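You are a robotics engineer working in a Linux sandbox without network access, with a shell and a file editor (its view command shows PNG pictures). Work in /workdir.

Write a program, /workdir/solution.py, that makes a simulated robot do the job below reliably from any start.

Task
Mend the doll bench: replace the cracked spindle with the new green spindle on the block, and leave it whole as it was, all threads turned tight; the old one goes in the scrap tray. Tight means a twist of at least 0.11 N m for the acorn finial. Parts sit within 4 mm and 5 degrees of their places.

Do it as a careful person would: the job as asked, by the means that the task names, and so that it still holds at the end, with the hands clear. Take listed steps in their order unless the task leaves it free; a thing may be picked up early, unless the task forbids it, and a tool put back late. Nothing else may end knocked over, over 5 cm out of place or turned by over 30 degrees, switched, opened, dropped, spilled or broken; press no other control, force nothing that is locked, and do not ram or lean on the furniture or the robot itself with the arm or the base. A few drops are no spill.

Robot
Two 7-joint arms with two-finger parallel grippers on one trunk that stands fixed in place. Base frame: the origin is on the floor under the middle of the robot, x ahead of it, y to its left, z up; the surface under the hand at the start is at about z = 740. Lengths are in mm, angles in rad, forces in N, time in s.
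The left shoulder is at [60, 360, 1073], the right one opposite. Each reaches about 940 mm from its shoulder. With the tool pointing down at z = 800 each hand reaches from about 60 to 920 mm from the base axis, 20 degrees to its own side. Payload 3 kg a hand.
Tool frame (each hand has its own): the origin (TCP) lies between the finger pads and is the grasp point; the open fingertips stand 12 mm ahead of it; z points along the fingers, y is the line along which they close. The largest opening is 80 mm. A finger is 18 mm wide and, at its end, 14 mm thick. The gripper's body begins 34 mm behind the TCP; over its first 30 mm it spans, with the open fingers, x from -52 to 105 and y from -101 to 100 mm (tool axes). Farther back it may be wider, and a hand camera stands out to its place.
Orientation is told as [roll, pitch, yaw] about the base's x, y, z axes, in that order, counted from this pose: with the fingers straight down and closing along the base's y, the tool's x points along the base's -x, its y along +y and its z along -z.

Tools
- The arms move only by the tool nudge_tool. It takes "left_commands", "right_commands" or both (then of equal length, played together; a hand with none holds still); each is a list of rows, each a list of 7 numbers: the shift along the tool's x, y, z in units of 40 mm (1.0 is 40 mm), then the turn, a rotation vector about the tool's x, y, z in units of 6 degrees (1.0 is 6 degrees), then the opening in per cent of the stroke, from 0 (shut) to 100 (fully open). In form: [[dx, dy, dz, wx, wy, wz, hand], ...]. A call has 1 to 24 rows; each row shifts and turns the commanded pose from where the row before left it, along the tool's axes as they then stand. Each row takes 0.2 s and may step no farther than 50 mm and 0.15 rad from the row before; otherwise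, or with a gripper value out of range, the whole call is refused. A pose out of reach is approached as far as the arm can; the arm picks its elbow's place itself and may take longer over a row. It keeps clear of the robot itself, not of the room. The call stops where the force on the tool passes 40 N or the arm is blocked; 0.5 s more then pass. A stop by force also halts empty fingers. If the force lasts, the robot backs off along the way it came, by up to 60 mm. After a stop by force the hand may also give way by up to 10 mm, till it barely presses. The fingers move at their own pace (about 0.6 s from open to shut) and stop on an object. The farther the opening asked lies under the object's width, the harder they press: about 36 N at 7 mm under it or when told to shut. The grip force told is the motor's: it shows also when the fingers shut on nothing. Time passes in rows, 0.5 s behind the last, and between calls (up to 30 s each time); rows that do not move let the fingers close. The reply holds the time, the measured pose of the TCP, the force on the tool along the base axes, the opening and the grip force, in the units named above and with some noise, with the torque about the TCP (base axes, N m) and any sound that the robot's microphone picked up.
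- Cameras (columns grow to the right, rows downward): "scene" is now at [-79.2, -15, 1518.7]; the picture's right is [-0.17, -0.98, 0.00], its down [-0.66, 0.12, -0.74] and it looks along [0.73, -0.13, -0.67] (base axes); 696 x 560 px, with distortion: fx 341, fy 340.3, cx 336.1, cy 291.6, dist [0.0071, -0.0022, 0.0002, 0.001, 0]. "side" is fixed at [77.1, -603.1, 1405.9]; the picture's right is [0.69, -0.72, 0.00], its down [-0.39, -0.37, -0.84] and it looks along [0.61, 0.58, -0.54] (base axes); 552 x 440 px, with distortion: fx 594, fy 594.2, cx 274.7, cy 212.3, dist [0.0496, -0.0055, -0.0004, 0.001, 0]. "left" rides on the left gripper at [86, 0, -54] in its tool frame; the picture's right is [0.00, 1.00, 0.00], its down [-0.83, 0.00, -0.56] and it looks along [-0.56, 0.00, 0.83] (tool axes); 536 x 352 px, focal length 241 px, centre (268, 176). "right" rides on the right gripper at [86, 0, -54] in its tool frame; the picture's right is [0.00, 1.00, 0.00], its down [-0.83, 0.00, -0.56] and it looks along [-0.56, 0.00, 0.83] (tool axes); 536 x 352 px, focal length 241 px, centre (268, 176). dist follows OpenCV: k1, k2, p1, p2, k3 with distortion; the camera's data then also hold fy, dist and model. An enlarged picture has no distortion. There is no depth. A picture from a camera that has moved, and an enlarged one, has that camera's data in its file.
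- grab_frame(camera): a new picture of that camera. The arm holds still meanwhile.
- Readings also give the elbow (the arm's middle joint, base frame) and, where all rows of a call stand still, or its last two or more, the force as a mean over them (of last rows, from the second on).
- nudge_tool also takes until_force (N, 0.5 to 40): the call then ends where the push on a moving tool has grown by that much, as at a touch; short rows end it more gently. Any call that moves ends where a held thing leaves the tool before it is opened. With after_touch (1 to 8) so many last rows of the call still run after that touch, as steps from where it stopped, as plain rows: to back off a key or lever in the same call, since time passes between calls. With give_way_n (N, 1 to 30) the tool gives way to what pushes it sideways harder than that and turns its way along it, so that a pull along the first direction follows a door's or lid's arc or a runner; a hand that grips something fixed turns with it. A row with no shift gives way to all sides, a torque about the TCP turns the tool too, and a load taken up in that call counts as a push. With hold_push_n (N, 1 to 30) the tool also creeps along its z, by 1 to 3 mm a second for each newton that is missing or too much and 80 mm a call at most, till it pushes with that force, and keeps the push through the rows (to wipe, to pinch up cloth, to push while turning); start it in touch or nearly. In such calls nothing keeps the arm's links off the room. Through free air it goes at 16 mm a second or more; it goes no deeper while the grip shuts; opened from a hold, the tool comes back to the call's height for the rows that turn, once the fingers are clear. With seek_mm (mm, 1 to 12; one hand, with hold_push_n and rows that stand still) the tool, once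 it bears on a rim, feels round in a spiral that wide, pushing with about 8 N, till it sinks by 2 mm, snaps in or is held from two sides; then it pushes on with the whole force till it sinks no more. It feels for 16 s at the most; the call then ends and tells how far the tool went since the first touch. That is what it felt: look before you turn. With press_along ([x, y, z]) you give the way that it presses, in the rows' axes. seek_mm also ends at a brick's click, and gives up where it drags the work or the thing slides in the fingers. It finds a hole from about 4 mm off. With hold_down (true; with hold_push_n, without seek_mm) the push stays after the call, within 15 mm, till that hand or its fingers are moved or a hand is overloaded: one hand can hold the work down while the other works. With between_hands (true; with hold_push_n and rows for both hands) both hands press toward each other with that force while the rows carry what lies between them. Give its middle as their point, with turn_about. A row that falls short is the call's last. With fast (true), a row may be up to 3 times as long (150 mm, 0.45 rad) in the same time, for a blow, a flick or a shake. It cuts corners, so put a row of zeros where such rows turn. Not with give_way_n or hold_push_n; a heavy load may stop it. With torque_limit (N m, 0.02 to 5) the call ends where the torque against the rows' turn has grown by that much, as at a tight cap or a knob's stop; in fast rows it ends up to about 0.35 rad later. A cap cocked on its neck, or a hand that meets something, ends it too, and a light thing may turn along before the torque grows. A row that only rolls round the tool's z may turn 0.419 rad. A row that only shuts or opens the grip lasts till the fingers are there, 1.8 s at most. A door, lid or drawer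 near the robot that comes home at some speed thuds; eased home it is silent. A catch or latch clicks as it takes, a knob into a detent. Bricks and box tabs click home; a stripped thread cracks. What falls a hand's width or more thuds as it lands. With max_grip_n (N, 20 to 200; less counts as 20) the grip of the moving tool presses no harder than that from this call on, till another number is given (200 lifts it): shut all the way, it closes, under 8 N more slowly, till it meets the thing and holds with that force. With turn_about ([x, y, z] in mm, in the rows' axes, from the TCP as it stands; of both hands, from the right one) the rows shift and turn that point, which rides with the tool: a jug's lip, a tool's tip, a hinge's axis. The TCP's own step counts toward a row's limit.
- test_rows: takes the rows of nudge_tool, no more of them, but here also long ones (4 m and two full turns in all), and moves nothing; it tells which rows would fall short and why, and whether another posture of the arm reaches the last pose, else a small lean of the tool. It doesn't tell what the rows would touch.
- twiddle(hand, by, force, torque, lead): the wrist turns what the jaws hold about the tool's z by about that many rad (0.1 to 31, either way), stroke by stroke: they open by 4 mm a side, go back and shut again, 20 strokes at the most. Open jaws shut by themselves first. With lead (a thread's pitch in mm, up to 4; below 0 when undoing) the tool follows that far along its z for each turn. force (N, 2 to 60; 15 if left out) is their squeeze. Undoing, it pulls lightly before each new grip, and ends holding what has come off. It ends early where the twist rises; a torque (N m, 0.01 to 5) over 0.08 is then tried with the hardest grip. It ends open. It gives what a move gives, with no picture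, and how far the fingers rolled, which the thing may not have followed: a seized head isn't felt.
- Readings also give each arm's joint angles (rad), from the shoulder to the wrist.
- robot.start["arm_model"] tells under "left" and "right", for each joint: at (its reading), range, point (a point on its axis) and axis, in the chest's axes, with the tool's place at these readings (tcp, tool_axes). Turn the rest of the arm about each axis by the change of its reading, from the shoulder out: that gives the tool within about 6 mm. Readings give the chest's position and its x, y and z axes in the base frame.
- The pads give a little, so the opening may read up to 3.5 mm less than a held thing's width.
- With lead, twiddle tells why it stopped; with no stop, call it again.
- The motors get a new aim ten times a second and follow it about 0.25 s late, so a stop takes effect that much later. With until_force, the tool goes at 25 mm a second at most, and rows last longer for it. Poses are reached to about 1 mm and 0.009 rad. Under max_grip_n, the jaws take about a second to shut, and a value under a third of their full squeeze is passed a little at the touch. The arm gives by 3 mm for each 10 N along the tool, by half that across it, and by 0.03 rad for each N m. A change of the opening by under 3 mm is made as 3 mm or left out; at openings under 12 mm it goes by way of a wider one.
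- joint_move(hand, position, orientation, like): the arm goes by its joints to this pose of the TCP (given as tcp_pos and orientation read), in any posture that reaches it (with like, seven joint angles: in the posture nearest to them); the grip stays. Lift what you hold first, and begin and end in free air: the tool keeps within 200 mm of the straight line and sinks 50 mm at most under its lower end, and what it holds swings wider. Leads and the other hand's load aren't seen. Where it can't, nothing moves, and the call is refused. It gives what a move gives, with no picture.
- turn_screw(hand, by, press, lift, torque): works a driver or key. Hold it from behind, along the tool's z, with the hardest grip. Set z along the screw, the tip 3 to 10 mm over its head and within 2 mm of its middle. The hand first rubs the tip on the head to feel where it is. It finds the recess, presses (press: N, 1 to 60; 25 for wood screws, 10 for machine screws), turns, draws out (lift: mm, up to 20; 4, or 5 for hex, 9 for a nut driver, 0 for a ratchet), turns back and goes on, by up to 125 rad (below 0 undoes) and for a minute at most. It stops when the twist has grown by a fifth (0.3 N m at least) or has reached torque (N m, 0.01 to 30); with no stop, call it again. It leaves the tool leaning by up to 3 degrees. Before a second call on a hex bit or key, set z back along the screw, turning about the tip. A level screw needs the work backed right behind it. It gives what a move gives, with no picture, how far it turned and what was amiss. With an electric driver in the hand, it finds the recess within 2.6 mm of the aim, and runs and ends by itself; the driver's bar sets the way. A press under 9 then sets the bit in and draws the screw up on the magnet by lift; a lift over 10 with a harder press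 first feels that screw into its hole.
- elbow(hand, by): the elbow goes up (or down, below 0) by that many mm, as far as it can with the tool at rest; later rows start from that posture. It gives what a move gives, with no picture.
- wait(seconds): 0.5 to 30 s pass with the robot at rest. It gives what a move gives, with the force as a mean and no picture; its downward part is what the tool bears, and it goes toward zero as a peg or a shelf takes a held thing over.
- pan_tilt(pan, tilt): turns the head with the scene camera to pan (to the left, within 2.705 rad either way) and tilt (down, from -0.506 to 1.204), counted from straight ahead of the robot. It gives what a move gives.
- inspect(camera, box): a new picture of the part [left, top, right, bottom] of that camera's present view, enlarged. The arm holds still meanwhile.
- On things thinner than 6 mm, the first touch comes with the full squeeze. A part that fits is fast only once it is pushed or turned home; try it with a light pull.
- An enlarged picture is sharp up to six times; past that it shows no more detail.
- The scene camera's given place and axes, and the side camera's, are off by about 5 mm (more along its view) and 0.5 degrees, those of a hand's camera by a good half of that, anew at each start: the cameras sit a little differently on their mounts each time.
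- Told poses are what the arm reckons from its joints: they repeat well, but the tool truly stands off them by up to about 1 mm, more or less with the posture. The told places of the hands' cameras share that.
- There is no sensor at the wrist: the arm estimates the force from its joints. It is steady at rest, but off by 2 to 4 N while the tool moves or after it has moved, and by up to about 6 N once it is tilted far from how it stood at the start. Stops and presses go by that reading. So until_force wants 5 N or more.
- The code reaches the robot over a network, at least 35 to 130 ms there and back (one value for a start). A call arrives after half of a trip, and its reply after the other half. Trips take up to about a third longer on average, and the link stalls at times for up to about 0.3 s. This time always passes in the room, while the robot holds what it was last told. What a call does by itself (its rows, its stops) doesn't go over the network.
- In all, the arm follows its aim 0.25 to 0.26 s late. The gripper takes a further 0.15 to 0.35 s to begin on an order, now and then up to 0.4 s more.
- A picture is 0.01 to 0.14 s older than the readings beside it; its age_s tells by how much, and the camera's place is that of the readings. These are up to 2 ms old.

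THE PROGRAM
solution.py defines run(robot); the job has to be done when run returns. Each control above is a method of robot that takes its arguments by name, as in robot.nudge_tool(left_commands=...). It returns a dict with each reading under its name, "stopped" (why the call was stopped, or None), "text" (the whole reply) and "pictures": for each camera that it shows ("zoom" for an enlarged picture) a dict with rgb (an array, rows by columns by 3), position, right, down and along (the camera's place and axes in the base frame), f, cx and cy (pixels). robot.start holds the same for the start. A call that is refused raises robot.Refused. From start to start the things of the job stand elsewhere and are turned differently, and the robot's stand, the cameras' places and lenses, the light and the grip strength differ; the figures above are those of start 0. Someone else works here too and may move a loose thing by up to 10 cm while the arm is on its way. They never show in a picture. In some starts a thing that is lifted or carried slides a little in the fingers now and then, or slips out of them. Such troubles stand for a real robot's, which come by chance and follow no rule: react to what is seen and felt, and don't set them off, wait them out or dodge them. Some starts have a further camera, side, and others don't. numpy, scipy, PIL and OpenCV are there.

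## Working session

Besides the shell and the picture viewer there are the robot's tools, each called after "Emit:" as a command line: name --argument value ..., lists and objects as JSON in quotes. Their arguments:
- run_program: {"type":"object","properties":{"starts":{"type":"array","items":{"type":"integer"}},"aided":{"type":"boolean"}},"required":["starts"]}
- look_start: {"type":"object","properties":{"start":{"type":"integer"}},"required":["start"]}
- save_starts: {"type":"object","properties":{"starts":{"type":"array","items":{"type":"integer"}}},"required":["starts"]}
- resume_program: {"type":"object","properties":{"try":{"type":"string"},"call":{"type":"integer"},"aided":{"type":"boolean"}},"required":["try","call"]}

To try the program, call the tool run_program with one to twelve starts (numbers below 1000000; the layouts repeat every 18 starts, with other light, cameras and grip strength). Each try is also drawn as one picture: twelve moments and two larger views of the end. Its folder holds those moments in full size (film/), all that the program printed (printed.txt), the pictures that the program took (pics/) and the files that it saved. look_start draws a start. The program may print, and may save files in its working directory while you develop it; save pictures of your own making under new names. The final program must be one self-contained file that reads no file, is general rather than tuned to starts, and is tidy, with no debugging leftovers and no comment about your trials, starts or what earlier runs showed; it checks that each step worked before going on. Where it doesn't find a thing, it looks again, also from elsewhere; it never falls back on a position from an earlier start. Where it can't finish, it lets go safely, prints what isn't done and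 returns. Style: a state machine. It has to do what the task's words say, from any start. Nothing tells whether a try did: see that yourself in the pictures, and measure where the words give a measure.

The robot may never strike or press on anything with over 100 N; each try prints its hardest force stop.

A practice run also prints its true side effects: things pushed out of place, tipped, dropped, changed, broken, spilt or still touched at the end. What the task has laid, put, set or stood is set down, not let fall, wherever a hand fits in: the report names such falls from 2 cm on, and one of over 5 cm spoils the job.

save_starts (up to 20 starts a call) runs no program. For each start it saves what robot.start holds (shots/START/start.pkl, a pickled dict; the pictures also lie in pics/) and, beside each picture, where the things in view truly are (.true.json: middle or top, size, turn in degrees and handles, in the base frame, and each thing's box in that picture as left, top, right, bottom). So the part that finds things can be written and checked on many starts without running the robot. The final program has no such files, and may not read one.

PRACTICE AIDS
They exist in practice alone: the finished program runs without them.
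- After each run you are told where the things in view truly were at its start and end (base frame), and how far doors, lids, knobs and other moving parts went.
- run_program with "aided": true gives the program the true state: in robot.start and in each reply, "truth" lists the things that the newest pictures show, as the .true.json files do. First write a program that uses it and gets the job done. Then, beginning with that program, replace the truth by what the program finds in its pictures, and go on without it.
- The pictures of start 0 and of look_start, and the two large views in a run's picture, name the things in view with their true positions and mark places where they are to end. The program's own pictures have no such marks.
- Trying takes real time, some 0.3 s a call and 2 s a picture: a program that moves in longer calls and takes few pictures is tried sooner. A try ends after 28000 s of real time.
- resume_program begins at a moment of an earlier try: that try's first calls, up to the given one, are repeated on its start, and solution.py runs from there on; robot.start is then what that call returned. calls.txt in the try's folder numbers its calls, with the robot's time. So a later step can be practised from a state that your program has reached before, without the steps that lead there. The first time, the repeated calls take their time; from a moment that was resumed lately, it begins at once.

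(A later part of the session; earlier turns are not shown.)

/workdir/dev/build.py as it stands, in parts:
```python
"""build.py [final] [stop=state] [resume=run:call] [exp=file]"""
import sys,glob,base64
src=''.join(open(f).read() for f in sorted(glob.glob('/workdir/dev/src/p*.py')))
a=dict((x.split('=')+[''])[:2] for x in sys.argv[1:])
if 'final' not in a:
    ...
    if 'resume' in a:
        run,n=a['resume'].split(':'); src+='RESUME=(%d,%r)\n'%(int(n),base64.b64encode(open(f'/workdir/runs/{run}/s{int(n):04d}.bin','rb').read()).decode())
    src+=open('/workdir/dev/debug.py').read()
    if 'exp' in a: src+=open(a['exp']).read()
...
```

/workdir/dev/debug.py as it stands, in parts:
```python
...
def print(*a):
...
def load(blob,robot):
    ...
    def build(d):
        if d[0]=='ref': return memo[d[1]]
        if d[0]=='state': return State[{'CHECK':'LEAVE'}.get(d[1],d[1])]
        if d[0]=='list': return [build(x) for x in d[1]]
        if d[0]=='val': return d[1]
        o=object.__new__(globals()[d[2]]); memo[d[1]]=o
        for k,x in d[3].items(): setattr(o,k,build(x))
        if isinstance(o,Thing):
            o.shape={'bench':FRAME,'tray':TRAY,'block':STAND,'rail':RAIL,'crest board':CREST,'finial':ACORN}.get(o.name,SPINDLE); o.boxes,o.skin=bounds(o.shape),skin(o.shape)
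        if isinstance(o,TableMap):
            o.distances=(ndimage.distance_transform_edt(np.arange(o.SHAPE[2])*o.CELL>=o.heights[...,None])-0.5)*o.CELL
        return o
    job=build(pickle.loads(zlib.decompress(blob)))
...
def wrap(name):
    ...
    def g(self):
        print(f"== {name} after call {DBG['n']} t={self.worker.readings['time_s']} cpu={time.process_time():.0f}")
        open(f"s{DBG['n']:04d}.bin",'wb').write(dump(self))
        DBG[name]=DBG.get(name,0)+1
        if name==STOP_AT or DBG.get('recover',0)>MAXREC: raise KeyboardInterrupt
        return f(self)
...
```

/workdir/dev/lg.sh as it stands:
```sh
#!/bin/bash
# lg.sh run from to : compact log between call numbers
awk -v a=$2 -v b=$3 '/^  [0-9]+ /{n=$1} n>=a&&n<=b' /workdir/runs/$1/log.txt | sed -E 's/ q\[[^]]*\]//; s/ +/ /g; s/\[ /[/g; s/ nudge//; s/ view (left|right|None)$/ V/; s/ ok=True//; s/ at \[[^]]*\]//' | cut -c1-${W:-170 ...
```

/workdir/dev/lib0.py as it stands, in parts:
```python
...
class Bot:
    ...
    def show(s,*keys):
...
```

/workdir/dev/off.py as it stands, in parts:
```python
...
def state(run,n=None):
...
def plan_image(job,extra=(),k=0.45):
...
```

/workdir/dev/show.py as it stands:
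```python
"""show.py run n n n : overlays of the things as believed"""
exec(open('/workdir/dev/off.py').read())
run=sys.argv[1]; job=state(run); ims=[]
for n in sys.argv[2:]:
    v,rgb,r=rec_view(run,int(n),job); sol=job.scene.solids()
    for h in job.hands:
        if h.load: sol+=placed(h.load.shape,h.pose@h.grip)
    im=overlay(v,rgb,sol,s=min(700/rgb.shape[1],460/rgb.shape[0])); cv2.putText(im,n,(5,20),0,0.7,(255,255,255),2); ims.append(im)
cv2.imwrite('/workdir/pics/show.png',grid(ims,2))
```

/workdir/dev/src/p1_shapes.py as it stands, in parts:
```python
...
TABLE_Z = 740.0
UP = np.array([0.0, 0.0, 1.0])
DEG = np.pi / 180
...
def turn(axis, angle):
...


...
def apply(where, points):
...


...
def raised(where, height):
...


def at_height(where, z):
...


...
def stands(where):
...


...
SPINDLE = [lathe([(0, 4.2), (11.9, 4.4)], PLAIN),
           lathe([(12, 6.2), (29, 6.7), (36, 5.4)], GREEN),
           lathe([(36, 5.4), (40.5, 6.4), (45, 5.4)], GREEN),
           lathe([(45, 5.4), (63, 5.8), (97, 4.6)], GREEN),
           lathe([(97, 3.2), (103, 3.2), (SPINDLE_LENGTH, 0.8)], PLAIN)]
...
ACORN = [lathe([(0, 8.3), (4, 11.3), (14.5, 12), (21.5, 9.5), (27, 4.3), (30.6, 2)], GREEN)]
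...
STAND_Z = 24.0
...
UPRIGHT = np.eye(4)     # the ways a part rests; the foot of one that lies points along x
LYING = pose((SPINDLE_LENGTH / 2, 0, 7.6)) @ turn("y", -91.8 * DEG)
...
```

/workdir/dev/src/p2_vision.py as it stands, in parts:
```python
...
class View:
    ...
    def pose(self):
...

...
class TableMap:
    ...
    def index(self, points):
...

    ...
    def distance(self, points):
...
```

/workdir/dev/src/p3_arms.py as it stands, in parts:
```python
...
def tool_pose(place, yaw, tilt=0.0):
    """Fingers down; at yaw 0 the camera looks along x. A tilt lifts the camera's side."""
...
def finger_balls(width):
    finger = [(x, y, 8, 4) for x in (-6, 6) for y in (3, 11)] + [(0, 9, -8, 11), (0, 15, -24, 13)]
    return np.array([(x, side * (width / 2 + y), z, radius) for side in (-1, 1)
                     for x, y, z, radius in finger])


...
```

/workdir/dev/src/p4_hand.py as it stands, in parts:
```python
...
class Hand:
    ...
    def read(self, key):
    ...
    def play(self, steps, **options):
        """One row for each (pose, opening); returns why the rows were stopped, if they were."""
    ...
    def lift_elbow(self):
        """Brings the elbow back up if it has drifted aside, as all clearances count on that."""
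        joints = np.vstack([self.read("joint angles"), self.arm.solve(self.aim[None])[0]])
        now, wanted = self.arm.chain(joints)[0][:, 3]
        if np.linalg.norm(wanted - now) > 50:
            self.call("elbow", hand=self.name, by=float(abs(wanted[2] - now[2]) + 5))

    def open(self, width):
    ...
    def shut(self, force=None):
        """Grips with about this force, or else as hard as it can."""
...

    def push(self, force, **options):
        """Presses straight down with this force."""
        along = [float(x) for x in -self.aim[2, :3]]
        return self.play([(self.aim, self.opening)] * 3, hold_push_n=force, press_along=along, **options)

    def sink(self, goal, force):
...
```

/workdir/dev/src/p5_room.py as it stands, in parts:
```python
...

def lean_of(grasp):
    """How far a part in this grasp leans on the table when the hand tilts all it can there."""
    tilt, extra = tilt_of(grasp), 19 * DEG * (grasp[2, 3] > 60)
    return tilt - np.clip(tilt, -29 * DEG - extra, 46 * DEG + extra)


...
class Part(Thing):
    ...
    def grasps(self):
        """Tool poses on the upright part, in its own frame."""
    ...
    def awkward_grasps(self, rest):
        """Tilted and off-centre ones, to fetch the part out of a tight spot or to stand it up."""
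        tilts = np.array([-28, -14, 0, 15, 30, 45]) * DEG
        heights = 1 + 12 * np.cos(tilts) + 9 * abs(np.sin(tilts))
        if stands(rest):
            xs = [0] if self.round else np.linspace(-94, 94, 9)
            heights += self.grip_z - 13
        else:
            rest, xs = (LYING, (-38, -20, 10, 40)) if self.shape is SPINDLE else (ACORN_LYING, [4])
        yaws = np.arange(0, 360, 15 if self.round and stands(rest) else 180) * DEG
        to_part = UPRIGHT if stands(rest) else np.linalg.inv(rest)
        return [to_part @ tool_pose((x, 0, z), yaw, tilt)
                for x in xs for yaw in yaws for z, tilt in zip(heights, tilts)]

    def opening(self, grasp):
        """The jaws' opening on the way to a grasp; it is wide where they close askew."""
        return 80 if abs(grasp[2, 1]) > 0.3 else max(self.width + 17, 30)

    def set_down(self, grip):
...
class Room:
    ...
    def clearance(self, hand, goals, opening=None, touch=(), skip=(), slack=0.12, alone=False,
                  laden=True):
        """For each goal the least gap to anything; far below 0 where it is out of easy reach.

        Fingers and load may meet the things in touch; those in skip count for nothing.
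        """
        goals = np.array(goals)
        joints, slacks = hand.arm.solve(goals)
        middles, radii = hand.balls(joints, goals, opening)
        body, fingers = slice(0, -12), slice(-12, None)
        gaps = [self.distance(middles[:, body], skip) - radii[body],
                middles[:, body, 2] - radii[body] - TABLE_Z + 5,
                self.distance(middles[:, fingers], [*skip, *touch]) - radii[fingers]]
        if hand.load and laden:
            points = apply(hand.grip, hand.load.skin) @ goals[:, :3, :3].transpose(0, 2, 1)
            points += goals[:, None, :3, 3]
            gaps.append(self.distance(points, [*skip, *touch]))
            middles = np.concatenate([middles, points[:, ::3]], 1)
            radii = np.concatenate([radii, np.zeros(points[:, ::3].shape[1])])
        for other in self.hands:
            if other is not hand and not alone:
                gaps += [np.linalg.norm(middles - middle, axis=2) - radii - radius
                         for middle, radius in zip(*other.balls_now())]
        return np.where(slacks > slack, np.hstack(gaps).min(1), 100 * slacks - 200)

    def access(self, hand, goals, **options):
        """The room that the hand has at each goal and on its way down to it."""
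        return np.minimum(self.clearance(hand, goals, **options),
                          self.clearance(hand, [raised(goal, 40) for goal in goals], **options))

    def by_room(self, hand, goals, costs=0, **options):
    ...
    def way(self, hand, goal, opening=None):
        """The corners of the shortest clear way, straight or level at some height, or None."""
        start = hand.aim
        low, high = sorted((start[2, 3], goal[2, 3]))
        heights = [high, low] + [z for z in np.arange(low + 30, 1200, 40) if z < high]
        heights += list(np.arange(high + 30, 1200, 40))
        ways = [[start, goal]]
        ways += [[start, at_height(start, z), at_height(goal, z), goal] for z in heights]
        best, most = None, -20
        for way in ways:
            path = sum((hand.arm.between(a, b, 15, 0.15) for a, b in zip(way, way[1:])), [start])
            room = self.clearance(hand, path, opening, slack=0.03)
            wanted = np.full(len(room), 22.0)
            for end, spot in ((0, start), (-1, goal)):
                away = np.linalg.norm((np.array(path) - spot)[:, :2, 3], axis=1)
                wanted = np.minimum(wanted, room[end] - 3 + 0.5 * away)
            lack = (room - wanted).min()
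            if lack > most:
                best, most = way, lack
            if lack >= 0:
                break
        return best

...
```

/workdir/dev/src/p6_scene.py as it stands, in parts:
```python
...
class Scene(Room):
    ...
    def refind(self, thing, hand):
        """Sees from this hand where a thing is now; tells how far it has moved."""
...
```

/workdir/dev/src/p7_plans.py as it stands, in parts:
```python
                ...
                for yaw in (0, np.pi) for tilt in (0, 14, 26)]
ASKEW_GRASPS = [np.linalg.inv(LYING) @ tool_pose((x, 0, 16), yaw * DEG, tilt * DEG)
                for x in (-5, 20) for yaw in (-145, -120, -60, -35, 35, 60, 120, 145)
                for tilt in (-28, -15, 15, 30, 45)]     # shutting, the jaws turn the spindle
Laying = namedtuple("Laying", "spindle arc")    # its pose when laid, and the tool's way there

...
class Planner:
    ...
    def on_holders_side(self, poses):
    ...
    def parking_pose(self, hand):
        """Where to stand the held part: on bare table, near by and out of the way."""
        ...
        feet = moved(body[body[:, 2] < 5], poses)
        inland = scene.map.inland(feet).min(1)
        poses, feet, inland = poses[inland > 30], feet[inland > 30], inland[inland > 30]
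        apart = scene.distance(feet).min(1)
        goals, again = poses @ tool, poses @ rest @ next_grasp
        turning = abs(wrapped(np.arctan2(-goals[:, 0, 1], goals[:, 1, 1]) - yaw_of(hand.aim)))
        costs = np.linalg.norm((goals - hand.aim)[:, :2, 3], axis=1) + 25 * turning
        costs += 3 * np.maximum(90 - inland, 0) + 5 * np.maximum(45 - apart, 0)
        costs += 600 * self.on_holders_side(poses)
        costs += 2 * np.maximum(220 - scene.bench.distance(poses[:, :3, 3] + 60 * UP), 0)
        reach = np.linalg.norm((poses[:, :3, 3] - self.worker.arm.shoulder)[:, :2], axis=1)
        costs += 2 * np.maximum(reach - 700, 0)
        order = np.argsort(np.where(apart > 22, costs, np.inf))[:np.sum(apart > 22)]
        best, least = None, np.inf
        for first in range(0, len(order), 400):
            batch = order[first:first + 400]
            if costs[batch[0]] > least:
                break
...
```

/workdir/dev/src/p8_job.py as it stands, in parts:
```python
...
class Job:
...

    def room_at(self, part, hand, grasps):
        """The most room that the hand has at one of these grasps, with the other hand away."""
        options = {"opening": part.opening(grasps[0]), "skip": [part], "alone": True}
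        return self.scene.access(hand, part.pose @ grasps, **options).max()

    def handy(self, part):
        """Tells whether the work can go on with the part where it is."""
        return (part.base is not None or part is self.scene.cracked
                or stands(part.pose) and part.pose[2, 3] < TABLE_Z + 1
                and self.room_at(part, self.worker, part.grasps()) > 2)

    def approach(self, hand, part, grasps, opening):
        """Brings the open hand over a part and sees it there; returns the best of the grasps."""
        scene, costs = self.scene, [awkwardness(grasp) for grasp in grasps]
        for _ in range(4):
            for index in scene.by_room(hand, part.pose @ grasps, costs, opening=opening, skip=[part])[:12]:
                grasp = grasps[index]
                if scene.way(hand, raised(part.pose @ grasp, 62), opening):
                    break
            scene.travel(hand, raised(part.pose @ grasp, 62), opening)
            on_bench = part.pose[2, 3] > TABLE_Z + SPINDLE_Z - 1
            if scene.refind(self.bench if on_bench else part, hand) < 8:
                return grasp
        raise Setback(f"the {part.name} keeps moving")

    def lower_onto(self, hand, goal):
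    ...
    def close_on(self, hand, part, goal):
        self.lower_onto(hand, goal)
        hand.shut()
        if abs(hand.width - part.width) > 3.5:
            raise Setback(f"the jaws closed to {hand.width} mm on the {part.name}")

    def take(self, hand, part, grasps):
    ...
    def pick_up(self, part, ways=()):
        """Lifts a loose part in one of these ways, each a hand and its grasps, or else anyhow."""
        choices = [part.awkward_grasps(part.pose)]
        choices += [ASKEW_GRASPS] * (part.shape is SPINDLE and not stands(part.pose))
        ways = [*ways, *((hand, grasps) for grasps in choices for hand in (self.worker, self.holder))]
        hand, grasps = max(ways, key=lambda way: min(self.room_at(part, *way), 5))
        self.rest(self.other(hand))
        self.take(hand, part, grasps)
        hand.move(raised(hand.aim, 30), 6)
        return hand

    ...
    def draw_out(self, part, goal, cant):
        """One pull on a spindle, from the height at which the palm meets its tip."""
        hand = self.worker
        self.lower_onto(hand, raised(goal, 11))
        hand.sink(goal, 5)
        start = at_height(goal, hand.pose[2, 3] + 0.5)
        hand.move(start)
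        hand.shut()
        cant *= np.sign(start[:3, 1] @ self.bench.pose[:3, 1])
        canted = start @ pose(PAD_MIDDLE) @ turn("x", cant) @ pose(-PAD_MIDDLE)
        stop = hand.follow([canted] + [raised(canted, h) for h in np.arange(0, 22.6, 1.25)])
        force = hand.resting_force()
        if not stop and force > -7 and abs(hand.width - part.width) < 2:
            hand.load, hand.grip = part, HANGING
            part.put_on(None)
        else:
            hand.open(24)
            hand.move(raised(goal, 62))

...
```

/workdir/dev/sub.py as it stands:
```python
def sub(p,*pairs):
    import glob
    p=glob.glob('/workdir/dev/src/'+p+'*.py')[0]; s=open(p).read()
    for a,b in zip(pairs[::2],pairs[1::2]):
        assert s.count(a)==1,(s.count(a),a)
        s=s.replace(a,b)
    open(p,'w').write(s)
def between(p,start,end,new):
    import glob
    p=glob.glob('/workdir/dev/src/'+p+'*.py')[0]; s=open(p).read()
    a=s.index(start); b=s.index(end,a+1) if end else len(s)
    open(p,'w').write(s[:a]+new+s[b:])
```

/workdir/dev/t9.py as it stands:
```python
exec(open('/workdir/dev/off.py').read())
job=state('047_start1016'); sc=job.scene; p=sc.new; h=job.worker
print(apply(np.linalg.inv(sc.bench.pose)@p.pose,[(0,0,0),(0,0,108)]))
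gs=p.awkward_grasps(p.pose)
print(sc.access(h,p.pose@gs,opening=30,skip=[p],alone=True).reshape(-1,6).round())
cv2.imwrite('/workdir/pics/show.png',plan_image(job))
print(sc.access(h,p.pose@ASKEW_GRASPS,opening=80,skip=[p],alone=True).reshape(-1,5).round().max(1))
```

Emit:
resume_program --try "runs/048_start1016" --call 229

```text
start 1016: the program ran to its end; ended at 468 s after 9 calls; force stops 0; side effects: none; picture: runs/049_start1016/film.png
truly, at the start (base frame, mm): doll bench seat middle [737.0, -203.0, 841.0], turned -99.0 degrees; green spindle middle [777.0, -157.0, 857.0], turned -99.0 degrees; green spindle middle [772.0, -191.0, 857.0], turned -99.0 degrees; green spindle middle [789.0, -402.0, 806.0], turned -69.0 degrees; green spindle middle [762.0, -258.0, 857.0], turned -99.0 degrees; spindle rail middle [769.0, -207.0, 907.0], turned -99.0 degrees; yellow crest board middle [769.0, -207.0, 933.0], turned -99.0 degrees; acorn finial middle [782.0, -120.0, 946.0], turned -99.0 degrees; acorn finial middle [756.0, -294.0, 946.0], turned -99.0 degrees; cracked spindle middle [767.0, -224.0, 857.0], turned -99.0 degrees; doll scrap top [707.0, 141.0, 744.0], turned -121.0 degrees
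truly, at the end (base frame, mm): doll bench seat middle [654.0, -126.0, 841.0], turned -170.0 degrees; green spindle middle [710.0, -149.0, 857.0], turned -170.0 degrees; green spindle middle [677.0, -155.0, 857.0], turned -170.0 degrees; green spindle middle [560.0, -474.0, 746.0], turned -31.0 degrees; green spindle middle [610.0, -165.0, 857.0], turned -170.0 degrees; spindle rail middle [780.0, -559.0, 746.0], turned 180.0 degrees; yellow crest board middle [660.0, -440.0, 760.0], turned -120.0 degrees; acorn finial middle [620.0, -380.0, 756.0], turned 127.0 degrees; acorn finial middle [600.0, -320.0, 756.0], turned -143.0 degrees; cracked spindle middle [719.0, 134.0, 750.0], turned -54.0 degrees; doll scrap top [712.0, 144.0, 744.0], turned -121.0 degrees; scrap tray middle [712.0, 144.0, 756.0], turned -121.0 degrees
```

```bash
cd /workdir && sed -E 's/ F\[.* q/ q/' runs/049_start1016/log.txt | cut -c1-230
```

```text
DEV [  2. 196. -64.] [0. 0. 0.] 4.009504211828285e-19
  230 elbow r t458 n0 [520.4,-250.3,1200.2] e[0.4,-0.1,0.0] y-0.3 t-0.0 q[0.16,-0.28,0.06,2.04,0.02,1.38,0.22]  
DEV [-1.  6. -0.] [ 0.4 -0.1  0. ] 0.002
  231 nudge r t459 n2 [520.3,-250.4,1200.4] e[0.3,-0.2,0.2] y-0.3 t-0.0 q[0.16,-0.28,0.06,2.04,0.02,1.38,0.22]  
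DEV [-1.  6. -0.] [ 0.3 -0.2  0.2] 0.002
  232 elbow r t461 n0 [520.3,-250.0,1200.5] e[0.3,0.2,0.3] y-0.2 t-0.0 q[-0.54,-0.36,0.65,2.04,0.22,1.4,0.05]  
DEV [-11.  71.  -8.] [0.3 0.2 0.3] 0.0028284268890438878
  233 elbow r t462 n0 [520.3,-250.3,1200.3] e[0.3,-0.1,0.1] y-0.3 t-0.0 q[-0.46,-0.35,0.59,2.04,0.2,1.4,0.07]  
DEV [-10.  62.  -6.] [ 0.3 -0.1  0.1] 0.002
  234 elbow r t463 n0 [520.3,-250.3,1200.4] e[0.3,-0.1,0.2] y-0.3 t-0.0 q[-0.68,-0.41,0.76,2.03,0.28,1.42,0.0]  
DEV [-11.  90. -13.] [ 0.3 -0.1  0.2] 0.002
  235 elbow r t464 n0 [520.3,-250.6,1200.4] e[0.3,-0.4,0.2] y-0.3 t-0.1 q[-0.51,-0.36,0.63,2.04,0.22,1.4,0.06]  ['right hand out of reach,approached as far as the arm can: row 1']
DEV [-11.  68.  -7.] [ 0.3 -0.4  0.2] 4.009504211828285e-19
  236 elbow r t466 n0 [520.4,-250.2,1200.4] e[0.4,0.0,0.2] y-0.3 t-0.1 q[-1.08,-0.65,1.0,2.01,0.54,1.53,-0.21]  
DEV [ -5. 171. -48.] [0.4 0.  0.2] 4.009504211828285e-19
  237 elbow r t467 n0 [520.4,-250.5,1200.2] e[0.4,-0.3,0.0] y-0.3 t-0.1 q[-0.24,-0.31,0.41,2.04,0.12,1.38,0.13]  ['right hand out of reach,approached as far as the arm can: row 1']
DEV [-7. 39. -2.] [ 0.4 -0.3  0. ] 4.009504211828285e-19
  238 nudge r t468 n2 [520.3,-250.4,1200.4] e[0.3,-0.2,0.2] y-0.3 t-0.1 q[-0.24,-0.31,0.41,2.04,0.13,1.39,0.13]  
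DEV [-7. 39. -2.] [ 0.3 -0.2  0.2] 4.009504211828285e-19
```

```bash
cd /workdir && cat > /tmp/ed.py <<'EOF'
exec(open('/workdir/dev/sub.py').read())
sub('p4','now) > 50:','now) > 70:','now[2]) + 5))','now[2]) + 12))')
s=open('/workdir/dev/debug.py').read()
s=s.replace("        if isinstance(o,TableMap):\n","        if isinstance(o,TableMap):\n            o.walls=o.spots[:,1].min()-5,o.spots[:,1].max()+5\n")
open('/workdir/dev/debug.py','w').write(s)
EOF
python3 /tmp/ed.py; cat dev/parktest.py; python3 dev/t9.py | tail -1
```

```text
exec(open('/workdir/dev/off.py').read())
import time
rng=np.random.default_rng(0)
ims=[]
for run in sys.argv[1:]:
    n=int([l.split()[4] for l in open(f'/workdir/runs/{run}/log.txt') if l.startswith('== take_apart')][1])
    job=state(run,n); sc=job.scene; h=job.worker; t=time.time()
    sc.finials[0].put_on(sc.bench,sc.finials[0].seat)
    parts=[*sc.finials,sc.crest,sc.rail]
    for p in parts:
        gs=[tool_pose(UP*p.grip_z,y) for y in inward(p)] if p.round else p.grasps()
        g=gs[sc.by_room(h,p.pose@gs,opening=40,skip=[p])[0]]
        h.aim=raised(p.pose@g,p.clear); h.load=p; h.grip=np.linalg.inv(tool_pose(UP*p.grip_z,0) if p.round else g); p.put_on(None)
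        p.pose=job.plan.parking_pose(h); h.load=None
    ims.append(plan_image(job,k=0.33)); t=time.time()-t
    # the holder at its watch pose
    o=job.holder; w=job.plan.watch_pose(); o.readings[o.name+'_joint angles']=o.arm.solve(w[None])[0][0]; o.readings[o.name+'_tcp_pos']=w[:3,3]; o.readings[o.name+'_orientation']=Rotation.from_matrix(w[:3,:3]*(-1,1,-1)).as_euler('xyz')
    out=[]
    for p in [sc.new]+parts[::-1]:
        c=sc.stand if p is sc.new else p
        P=c.pose; res=[0,0,0]
        for k in range(30):
            c.settle(pose(level(rng.uniform(0,6.3))*rng.uniform(40,100))@P)
            pts=apply(c.pose,c.skin)
            if sc.distance(np.vstack([pts,pts+40*UP]),c.members()).min()<8 or sc.map.inland(pts).min()<10: continue
            if sc.access(h,p.pose@p.grasps(),opening=p.width+17,skip=[p],alone=True).max()>2: res[0]+=1
            elif p is not sc.new and sc.access(h,p.pose@p.awkward_grasps(),opening=p.width+17,skip=[p],alone=True).max()>-2: res[1]+=1
            else: res[2]+=1
        c.settle(P); out.append(res); p.put_on(sc.bench,p.seat)
    print(run,round(t,1),out)
cv2.imwrite('/workdir/pics/a.png',grid(ims,3))
[-34.  -8.   1. -19. -34.   2.   5. -23. -33.   0. -11. -16. -33.  -2. -12. -23.]
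```

```bash
cd /workdir && python3 dev/show.py 048_start1016 204; grep -E '^  20[23] ' runs/048_start1016/log.txt | cut -c1-150
```

```text
  202 nudge l t420 n18 [399.8,429.8,1180.5] e[-0.2,-0.2,0.5] y0.1 t-0.1 F[-1.5,-2.2,-1.9] Tz0.12 w80.2 g0.0 q[0.02,-0.69,-0.17,2.42,-0.11,1.41,-0.09] 
  203 nudge r t423 n11 [612.5,-271.6,818.5] e[-0.2,0.5,0.5] y54.1 t-28.3 F[-2.2,-0.7,0.4] Tz0.16 w79.8 g0.1 q[-0.71,0.63,0.77,2.37,0.03,0.04,-1.07]  
```

View /workdir/pics/show.png

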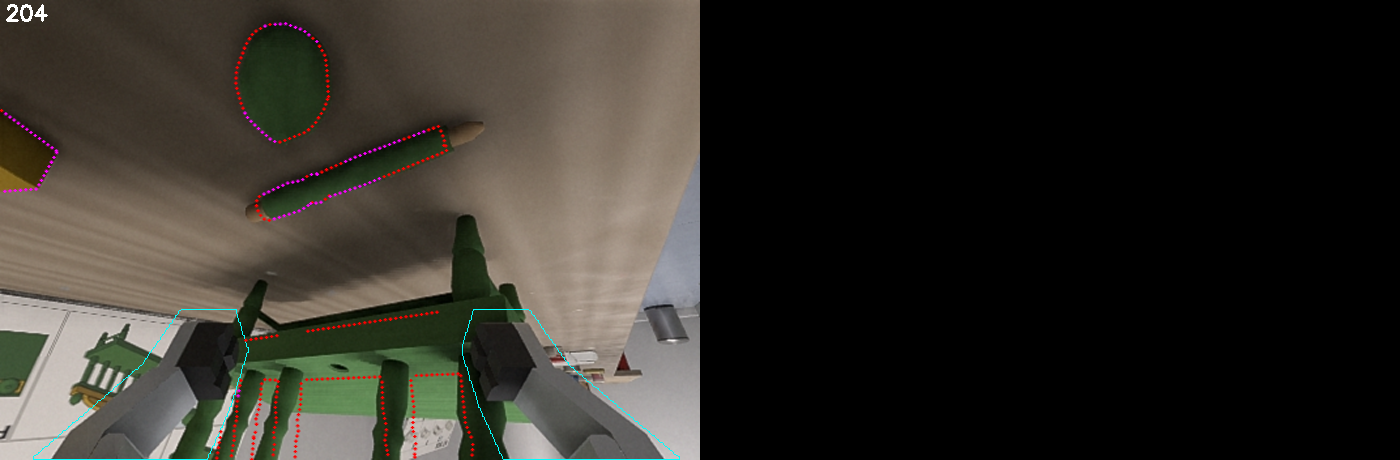

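```bash
cd /workdir && cat > /tmp/ed.py <<'EOF'
exec(open('/workdir/dev/sub.py').read())
sub('p5','''        return np.minimum(self.clearance(hand, goals, **options),
                          self.clearance(hand, [raised(goal, 40) for goal in goals], **options))
''','''        return np.min([self.clearance(hand, raised(np.array(goals), height), **options)
                       for height in np.linspace(0, HOVER, 4)], axis=0)
''','''            if lack > most:
''','''            if lack > most and room.min() > min(2, room[0], room[-1]) - 3.5:
''','''def lean_of(grasp):''','''HOVER = 62.0    # the height over a grasp at which a hand stops to look


def lean_of(grasp):''')
import re
p='/workdir/dev/src/p8_job.py'; s=open(p).read(); print(s.count(', 62)')); open(p,'w').write(s.replace(', 62)',', HOVER)'))
EOF
python3 /tmp/ed.py; cat > dev/t9.py <<'EOF'
exec(open('/workdir/dev/off.py').read())
job=state('047_start1016'); sc=job.scene; p=sc.new; h=job.worker
print(sc.access(h,p.pose@ASKEW_GRASPS,opening=80,skip=[p],alone=True).reshape(-1,5).round().max(1))
rng=np.random.default_rng(0)
for y in (25,40,55,70,90,120):
    res=[]
    for k in range(24):
        p.pose=sc.bench.pose@pose((rng.uniform(-80,100),y,0))@turn('z',rng.uniform(0,6.28))@LYING
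        if sc.distance(apply(p.pose,p.skin),[p]).min()<1: continue
        res.append([job.room_at(p,h,g) for g in (p.awkward_grasps(p.pose),ASKEW_GRASPS)])
    res=np.array(res); print(y,len(res),(res[:,0]>3).sum(),(res.max(1)>3).sum(),(res.max(1)>0).sum())
f=sc.finials[0]; p.pose=None
for y in (20,30,40,55):
    res=[]
    for x in range(-100,101,25):
        f.pose=sc.bench.pose@pose((x,y,0)); res.append(int(job.room_at(f,h,f.awkward_grasps(f.pose))))
    print('finial',y,res)
EOF
python3 dev/t9.py
```

```text
5
[-34.  -8.   1. -19. -34.  -2.   5. -23. -33.   0. -11. -17. -33.  -2. -12. -23.]
25 19 5 6 9
40 22 10 15 17
55 19 3 13 17
70 19 8 19 19
90 17 10 16 17
120 7 4 7 7
finial 20 [-9, -8, -8, -8, -3, -3, -8, -8, -9]
finial 30 [-1, -1, -1, -3, -1, 0, -1, -1, -1]
finial 40 [6, 1, 4, 0, 4, 6, 6, 5, 6]
finial 55 [11, 11, 11, 11, 10, 15, 13, 14, 13]
```

```bash
cd /workdir && cat > /tmp/ed.py <<'EOF'
exec(open('/workdir/dev/sub.py').read())
sub('p5','np.array([-28, -14, 0, 15, 30, 45]) * DEG','np.array([-28, -14, 0, 15, 30, 45] + [55] * (self.shape is ACORN)) * DEG')
EOF
python3 /tmp/ed.py; sed -i 's/p.awkward_grasps()/p.awkward_grasps(p.pose)/; s/for k in range(30)/for k in range(16)/; s/grid(ims,3)/grid(ims,4)/; s/k=0.33/k=0.27/' dev/parktest.py; python3 dev/parktest.py $(ls runs | grep -E '^(039|041|045)_') 2>&1 | sed 's/, /,/g' | tail -20
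```

```text
039_start1012 1.2 [[8,0,0],[1,2,0],[5,4,1],[14,0,0],[14,0,0]]
039_start1013 1.2 [[13,0,0],[2,1,0],[7,2,5],[15,0,0],[12,1,0]]
039_start1014 1.1 [[11,0,0],[2,0,0],[10,1,0],[14,1,0],[13,0,0]]
039_start1015 1.0 [[4,0,0],[5,0,3],[9,0,0],[5,7,0],[11,3,0]]
041_start1016 1.0 [[13,0,1],[2,1,0],[4,2,7],[14,0,0],[11,0,0]]
041_start1017 1.1 [[8,0,0],[10,1,0],[6,0,0],[12,0,0],[14,0,0]]
041_start1018 1.1 [[4,0,0],[4,4,2],[3,3,0],[12,0,0],[16,0,0]]
041_start1019 1.1 [[4,0,8],[4,1,6],[10,2,0],[14,0,0],[16,0,0]]
041_start1020 1.1 [[4,0,1],[2,5,1],[3,3,4],[11,3,0],[12,2,0]]
045_start1021 1.0 [[8,0,0],[2,0,0],[10,1,0],[11,0,0],[14,0,0]]
045_start1022 1.2 [[8,0,0],[3,1,1],[12,0,1],[13,0,0],[10,3,0]]
045_start1023 1.1 [[5,0,0],[13,0,0],[8,5,0],[14,0,0],[15,0,0]]
045_start1024 1.2 [[11,0,0],[8,3,1],[7,3,3],[15,0,0],[16,0,0]]
```

View /workdir/pics/a.png

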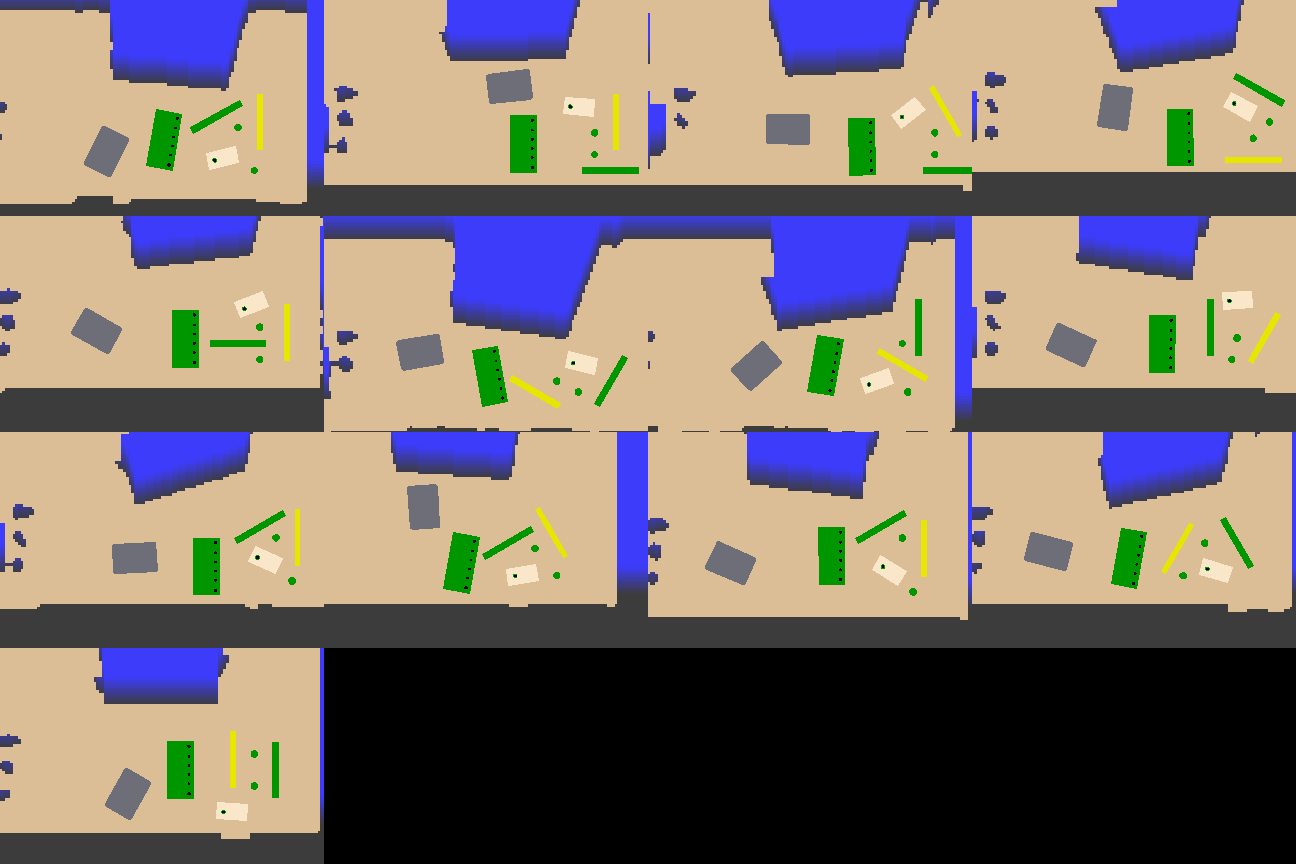

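```bash
cd /workdir && cat > /tmp/ed.py <<'EOF'
exec(open('/workdir/dev/sub.py').read())
sub('p7','''        costs += 600 * self.on_holders_side(poses)
''','''        costs += 3 * np.maximum(200 - scene.map.distance(feet + 150 * UP).max(1), 0)
        costs += 600 * self.on_holders_side(poses)
''')
sub('p8','''        return (part.base is not None or part is self.scene.cracked
                or stands(part.pose) and part.pose[2, 3] < TABLE_Z + 1
''','''        return (part.base is self.bench or part is self.scene.cracked
                or stands(part.pose) and part.pose[2, 3] < TABLE_Z + STAND_Z - 1
''')
EOF
python3 /tmp/ed.py; sed -i 's/p is not sc.new and //' dev/parktest.py; python3 dev/parktest.py $(ls runs | grep -E '^(039|041|045)_') 2>&1 | python3 -c "
import sys,numpy as np,json
print(sum(np.array(json.loads(l[l.index('['):])) for l in sys.stdin).tolist())"; python3 dev/build.py resume=047_start1016:201 exp=dev/x6.py rec=9 stop=tighten
```

```text
Traceback (most recent call last):
  File "<string>", line 3, in <module>
    print(sum(np.array(json.loads(l[l.index('['):])) for l in sys.stdin).tolist())
          ~~~^^^^^^^^^^^^^^^^^^^^^^^^^^^^^^^^^^^^^^^^^^^^^^^^^^^^^^^^^^^
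  File "<string>", line 3, in <genexpr>
    print(sum(np.array(json.loads(l[l.index('['):])) for l in sys.stdin).tolist())
                                    ~~~~~~~^^^^^
ValueError: substring not found
```

Emit:
resume_program --try "runs/047_start1016" --call 201 --aided true

```text
start 1016: the program ran to its end; ended at 705 s after 235 calls; force stops 1, the hardest at 48 N; side effects: none; picture: runs/050_start1016/film.png
truly, at the start (base frame, mm): doll bench seat middle [737.0, -203.0, 841.0], turned -99.0 degrees; green spindle middle [777.0, -157.0, 857.0], turned -99.0 degrees; green spindle middle [772.0, -191.0, 857.0], turned -99.0 degrees; green spindle middle [789.0, -402.0, 806.0], turned -69.0 degrees; green spindle middle [762.0, -258.0, 857.0], turned -99.0 degrees; spindle rail middle [769.0, -207.0, 907.0], turned -99.0 degrees; yellow crest board middle [769.0, -207.0, 933.0], turned -99.0 degrees; acorn finial middle [782.0, -120.0, 946.0], turned -99.0 degrees; acorn finial middle [756.0, -294.0, 946.0], turned -99.0 degrees; cracked spindle middle [767.0, -224.0, 857.0], turned -99.0 degrees; doll scrap top [707.0, 141.0, 744.0], turned -121.0 degrees
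truly, at the end (base frame, mm): doll bench seat middle [681.0, -184.0, 841.0], turned 179.0 degrees; green spindle middle [731.0, -217.0, 857.0], turned 179.0 degrees; green spindle middle [697.0, -217.0, 857.0], turned 179.0 degrees; green spindle middle [664.0, -215.0, 859.0], turned -175.0 degrees; green spindle middle [629.0, -216.0, 857.0], turned 179.0 degrees; spindle rail middle [701.0, -314.0, 746.0], turned -178.0 degrees; yellow crest board middle [660.0, -440.0, 760.0], turned -120.0 degrees; acorn finial middle [622.0, -384.0, 756.0], turned 93.0 degrees; acorn finial middle [666.0, -369.0, 751.0], turned 122.0 degrees; cracked spindle middle [719.0, 134.0, 750.0], turned -54.0 degrees; doll scrap top [712.0, 144.0, 744.0], turned -121.0 degrees
Trying to fetch a part that has gone astray: the right hand was stopped: stopped in row 2 (right hand): the force on the tool passed its limit at 48 N (the readings are from after the stop); the commanded pose is now the measured one.
Trying to fit the new spindle, the rail, the crest board and the finials: dropped.
Trying to fetch a part that has gone astray: the right hand has no room at [ 607. -319.  757.].
Trying to fetch a part that has gone astray: the right hand has no room at [ 608. -319.  757.].
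Trying to fetch a part that has gone astray: the right hand has no room at [ 608. -319.  757.].
Trying to fetch a part that has gone astray: the right hand has no room at [ 608. -319.  757.].
Trying to fetch a part that has gone astray: the right hand has no room at [ 609. -319.  757.].
Trying to fetch a part that has gone astray: the right hand has no room at [ 608. -319.  757.].
```

```bash
cd /workdir && python3 dev/parktest.py 039_start1012 2>&1 | tail -3;  awk '/^  [0-9]+ /{n=$1} n>=201&&n<=375' runs/050_start1016/log.txt | grep -E '^==|ODD|fallen|stopped|leant|misfit| n2 .* g(1[0-9]|2)|grip new|elbow' | sed -E 's/ +/ /g; s/ nudge r//; s/ e\[[^]]*\]//; s/ Tz[^ ]*//; s/([0-9]\.[0-9])[0-9]+/\1/g; s/; the comm.*//; s/ q\[[^]]*\]//; s/ after call//; s/ cpu.*//; s/(elbow .).*/\1/; s/^ ([0-9]+) t[0-9]+ n2/\1/; s/ shift.*used/ used/' | cut -c1-130 | head -70
```

```text
039_start1012 1.4 [[6, 0, 0], [4, 3, 0], [3, 4, 0], [14, 0, 0], [14, 0, 0]]
 207 elbow r
 215 t435 n7 [638.8,-277.2,819.1] y54.3 t-28.6 F[-2.8,-1.0,-0.5] w79.8 g0.1 stopped in row 2 (right hand): the force on the tool p
Trying to fetch a part that has gone astray: the right hand was stopped: stopped in row 2 (right hand): the force on the tool pass
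== recover 215 t=435.1
== retrieve 229 t=450.7
 236 elbow r
240 [635.4,-274.1,756.0] y-125.9 t30.0 F[-1.8,-0.4,-0.4] w12.5 g21.1 
 ODD finial held=False believed [ 599. -321. 755.] truth acorn finial [622,-384,756] 93/0
 grip new spindle right s0.9 n85 used=False ERR [-4.7 -0.8 -2.5 ] tilt 92
== recover 249 t=478.7
 fallen finial ok=True [86, 69, 73, 66, 100, 100, 100, 93, 70, 0, 0, 0, 0, 0, 0, 0, 0, 0] [ 650.5 -373.8 756.2 ] up [ 0.9 0.2 -0.3
 fallen new spindle ok=True [9, 56] [ 519.0 -340.9 747.6 ] up [ 0.0 -1. -0.0]
== retrieve 273 t=500.8
287 [520.1,-414.5,755.3] y-89.6 t45.0 F[-2.9,-0.8,0.3] w10.6 g21.3 
 grip new spindle right s0.9 n154 used=False ERR [-0.4 -0.0 0.0] tilt 1
== recover 308 t=551.9
 327 elbow l
 fallen new spindle ok=True [88, 77, 0, 0] [ 579.2 -461.4 740. ] up [0. 0. 1.]
== retrieve 328 t=575.2
== build 328 t=575.2
338 [580.9,-458.8,815.3] y2.5 t0.1 F[-1.4,0.0,0.5] w11.0 g20.9 
 grip new spindle right s0.8 n89 used=False ERR [-0.4 0.0 0.3 ] tilt 0
 grip new spindle right s0.6 n55 used=False ERR [-0.7 -0.4 0.2 ] tilt 0
 grip new spindle left s0.9 n136 used=True ERR [ 0.3 -0.4 -0.3] tilt 0
353 [663.2,-214.2,892.4] y28.8 t-0.0 F[-1.0,0.7,-0.2] w11.0 g21.1 
354 [663.5,-214.1,889.6] y28.8 t0.0 F[-0.1,-0.1,0.5] w11.0 g20.8 
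355 [663.7,-214.9,887.8] y28.8 t-0.4 F[-0.3,-0.5,2.5] w11.0 g20.9 
== check_fit 361 t=621.0
 misfit new spindle 1.4 [-0.1 0.0 0.7] 0.6
== build 363 t=621.0
368 [780.7,-559.4,754.5] y-0.2 t-0.1 F[-0.8,0.6,-0.3] w21.3 g21.3 
371 [694.9,-303.1,951.6] y-0.7 t0.3 F[-1.5,-0.6,-1.3] w0.0 g14.5 
ODD forced drop ('rail', 'build') [ 694.9 -303.1 951.6]
== recover 371 t=636.9
```

```bash
cd /workdir && grep -E '^  21[2345] ' runs/050_start1016/log.txt | cut -c1-150; W=110 dev/lg.sh 050_start1016 355 361; W=100 dev/lg.sh 050_start1016 288 307 | awk '{print $1,$2,$3,$4,$5,$7,$8}' | tr '\n' ';'; python3 dev/parktest.py $(ls runs | grep -E '^(039|041|045)_') 2>&1 | grep -v '\[\[' | tail -3
```

```text
  212 nudge r t433 n4 [638.2,-274.6,822.2] e[0.7,0.1,4.2] y54.1 t-28.5 F[-1.3,-1.1,8.8] Tz0.01 w79.8 g0.0 q[-0.2,0.5,0.36,2.2,0.97,0.25,-1.77]  
  213 nudge r t434 n2 [638.2,-275.0,822.0] e[0.7,-0.3,4.0] y54.1 t-28.3 F[-2.4,-2.2,17.7] Tz0.01 w79.4 g0.0 q[-0.19,0.5,0.35,2.19,0.96,0.26,-1.76]  
  214 view right
  215 nudge r t435 n7 [638.8,-277.2,819.1] e[3.7,-3.7,63.1] y54.3 t-28.6 F[-2.8,-1.0,-0.5] Tz0.05 w79.8 g0.1 q[-0.2,0.51,0.35,2.19,0.96,0.28,-1.76] st
 355 r t613 n2 [663.7,-214.9,887.8] e[0.7,0.1,2.0] y28.8 t-0.4 F[-0.3,-0.5,2.5] Tz0.13 w11.0 g20.9 
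 356 r t614 n3 [664.9,-214.1,884.3] e[1.9,0.9,-1.5] y28.8 t-0.6 F[-0.6,0.6,11.0] Tz0.08 w11.0 g21.0 
 357 r t615 n3 [665.5,-214.1,879.8] e[0.6,0.0,-4.5] y28.8 t-0.7 F[-3.4,-1.5,18.6] Tz-0.03 w11.0 g21.2 
 358 r t616 n3 [665.6,-214.0,879.4] e[0.1,0.1,-0.4] y28.8 t-0.6 F[-7.7,-2.6,28.7] Tz-0.01 w11.0 g21.1 
 359 r t618 n1 [666.4,-213.9,879.3] e[0.8,0.1,-0.1] y28.8 t-0.8 F[-1.6,0.2,0.0] Tz0.0 w25.1 g0.1 
 360 r t620 n6 [663.0,-214.7,925.1] e[-2.6,-0.7,-16.3] y28.8 t-0.4 F[-0.7,0.1,-0.5] Tz0.04 w25.1 g0.1 
 361 r t621 n3 [666.2,-213.6,941.0] e[0.6,0.4,-0.4] y28.8 t-0.3 F[-1.5,0.0,-2.1] Tz0.03 w25.1 g0.0 
== check_fit after call 361 t=621.0 cpu=7
288 r t524 n7 [520.7,-414.9,785.1] y-89.7 t45.0;289 r t526 n5 [520.0,-414.8,950.5] y-89.7 t45.0;290 r t527 n5 [522.6,-416.4,1032.9] y-81.8 t45.0;291 r t529 n5 [529.2,-420.7,1033.1] y-50.2 t45.1;292 r t530 n5 [535.2,-425.8,1033.4] y-18.7 t45.1;293 r t532 n5 [542.6,-430.3,1032.9] y12.9 t45.0;294 r t533 n5 [548.2,-434.9,1033.4] y44.5 t45.1;295 r t535 n5 [554.4,-440.0,1032.4] y76.0 t45.2;296 r t536 n5 [561.2,-445.0,1032.8] y-252.8 t45.1;297 r t538 n5 [567.6,-449.7,1033.4] y-221.0 t44.9;298 r t540 n5 [574.4,-454.9,1032.8] y-210.2 t24.1;299 r t541 n5 [580.7,-459.2,1033.0] y-210.3 t-7.4;300 r t543 n5 [586.7,-464.1,1033.2] y-210.3 t-39.1;301 r t544 n5 [588.7,-464.7,956.8] y-210.2 t-46.8;302 r t546 n4 [588.4,-464.8,842.7] y-210.2 t-46.8;303 V     ;grip new spindle right s0.90 shift [-0.;304 r t547 n4 [587.7,-464.8,821.2] y-210.2 t-46.8;305 r t548 n4 [588.3,-464.8,814.0] y-210.1 t-47.0;306 r t550 n1 [588.4,-464.8,814.0] y-210.2 t-46.8;307 r t552 n6 [588.0,-465.7,874.1] y-210.2 t-46.8;           ~~~~~~~~~~~~~~~~~~~~~^^^
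  File "sol", line 1320, in parking_pose
Setback: there is no place to put down the rail
```

```bash
cd /workdir && cat > /tmp/ed.py <<'EOF'
exec(open('/workdir/dev/sub.py').read())
sub('p3','[(x, y, 8, 4) for x in (-6, 6) for y in (3, 11)] + [(0, 9, -8, 11), (0, 15, -24, 13)]',
 '[(x, y, 10, 3) for x in (-7, 7) for y in (2, 12)]\n    finger += [(0, 7, 2, 9), (0, 10, -10, 11), (0, 15, -24, 13)]')
sub('p5','slice(0, -12), slice(-12, None)','slice(0, -14), slice(-14, None)',
'''    def opening(self, grasp):
        """The jaws' opening on the way to a grasp; it is wide where they close askew."""
        return 80 if abs(grasp[2, 1]) > 0.3 else max(self.width + 17, 30)
''','''    def askew_grasps(self, rest):
        """Those for a long part with no room to either side; shutting, the jaws turn it."""
        to_part = UPRIGHT if stands(rest) else np.linalg.inv(LYING)
        return [to_part @ tool_pose((x, 0, 17), (yaw + half_turn) * DEG, tilt * DEG)
                for x in (-15, 15) for yaw in (-58, -45, -30, 30, 45, 58) for half_turn in (0, 180)
                for tilt in (-28, -14, 0, 15, 30, 45) if abs(yaw) < 50 or self.round]

    def opening(self, grasp):
        """The jaws' opening on the way to a grasp; it is wide where they close askew."""
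        return 80 if abs(grasp[2 if self.round else 0, 1]) > 0.3 else max(self.width + 17, 30)
''')
between('p7','ASKEW_GRASPS =','Laying = ','')
sub('p4','''    def push(self, force, **options):
        """Presses straight down with this force."""
        along = [float(x) for x in -self.aim[2, :3]]
        return self.play([(self.aim, self.opening)] * 3, hold_push_n=force, press_along=along, **options)
''','''    def push(self, force, line=None, **options):
        """Presses straight down with this force, on the plumb line through a pose if given."""
        where = self.aim if line is None else at_height(line, self.aim[2, 3])
        along = [float(x) for x in -where[2, :3]]
        return self.play([(where, self.opening)] * 3, hold_push_n=force, press_along=along, **options)
''')
sub('p8','''        choices += [ASKEW_GRASPS] * (part.shape is SPINDLE and not stands(part.pose))
''','''        if not part.round or part.shape is SPINDLE and not stands(part.pose):
            choices.append(part.askew_grasps(part.pose))
''','''        hand = self.worker
        for share in (0.5, 0.75, 1, 1, 1, 1):
            before = hand.pose[2, 3]
            hand.push(share * force)
''','''        hand = self.worker
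        line = hand.aim
        for share in (0.5, 0.75, 1, 1, 1, 1):
            before = hand.pose[2, 3]
            hand.push(share * force, line)
''','''            if scene.refind(self.bench if on_bench else part, hand) < 8:
''','''            leeway = np.clip(self.room_at(part, hand, [grasp], opening), 2, 8)
            if scene.refind(self.bench if on_bench else part, hand) < leeway:
''','''    def room_at(self, part, hand, grasps):''','''    def room_at(self, part, hand, grasps, opening=None):''',
'''{"opening": part.opening(grasps[0]),''','''{"opening": opening or part.opening(grasps[0]),''',
'''        self.lower_onto(hand, goal)
        hand.shut()
''','''        self.lower_onto(hand, goal)
        if hand.opening > 60:
            hand.play([(goal, width) for width in np.arange(76, part.width + 5, -4.0)])
        hand.shut()
''')
s=open('/workdir/dev/parktest.py').read()
s=s.replace("        p.pose=job.plan.parking_pose(h); h.load=None","        try: p.pose=job.plan.parking_pose(h)\n        except Setback as e: print(run,e); h.load=None; cv2.imwrite('/workdir/pics/show.png',plan_image(job))\n        h.load=None")
open('/workdir/dev/parktest.py','w').write(s)
EOF
python3 /tmp/ed.py; python3 dev/parktest.py $(ls runs | grep -E '^(039|041|045)_') 2>&1 | grep -v '\[\[' | tail -3
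```

```text
039_start1015 there is no place to put down the rail
```

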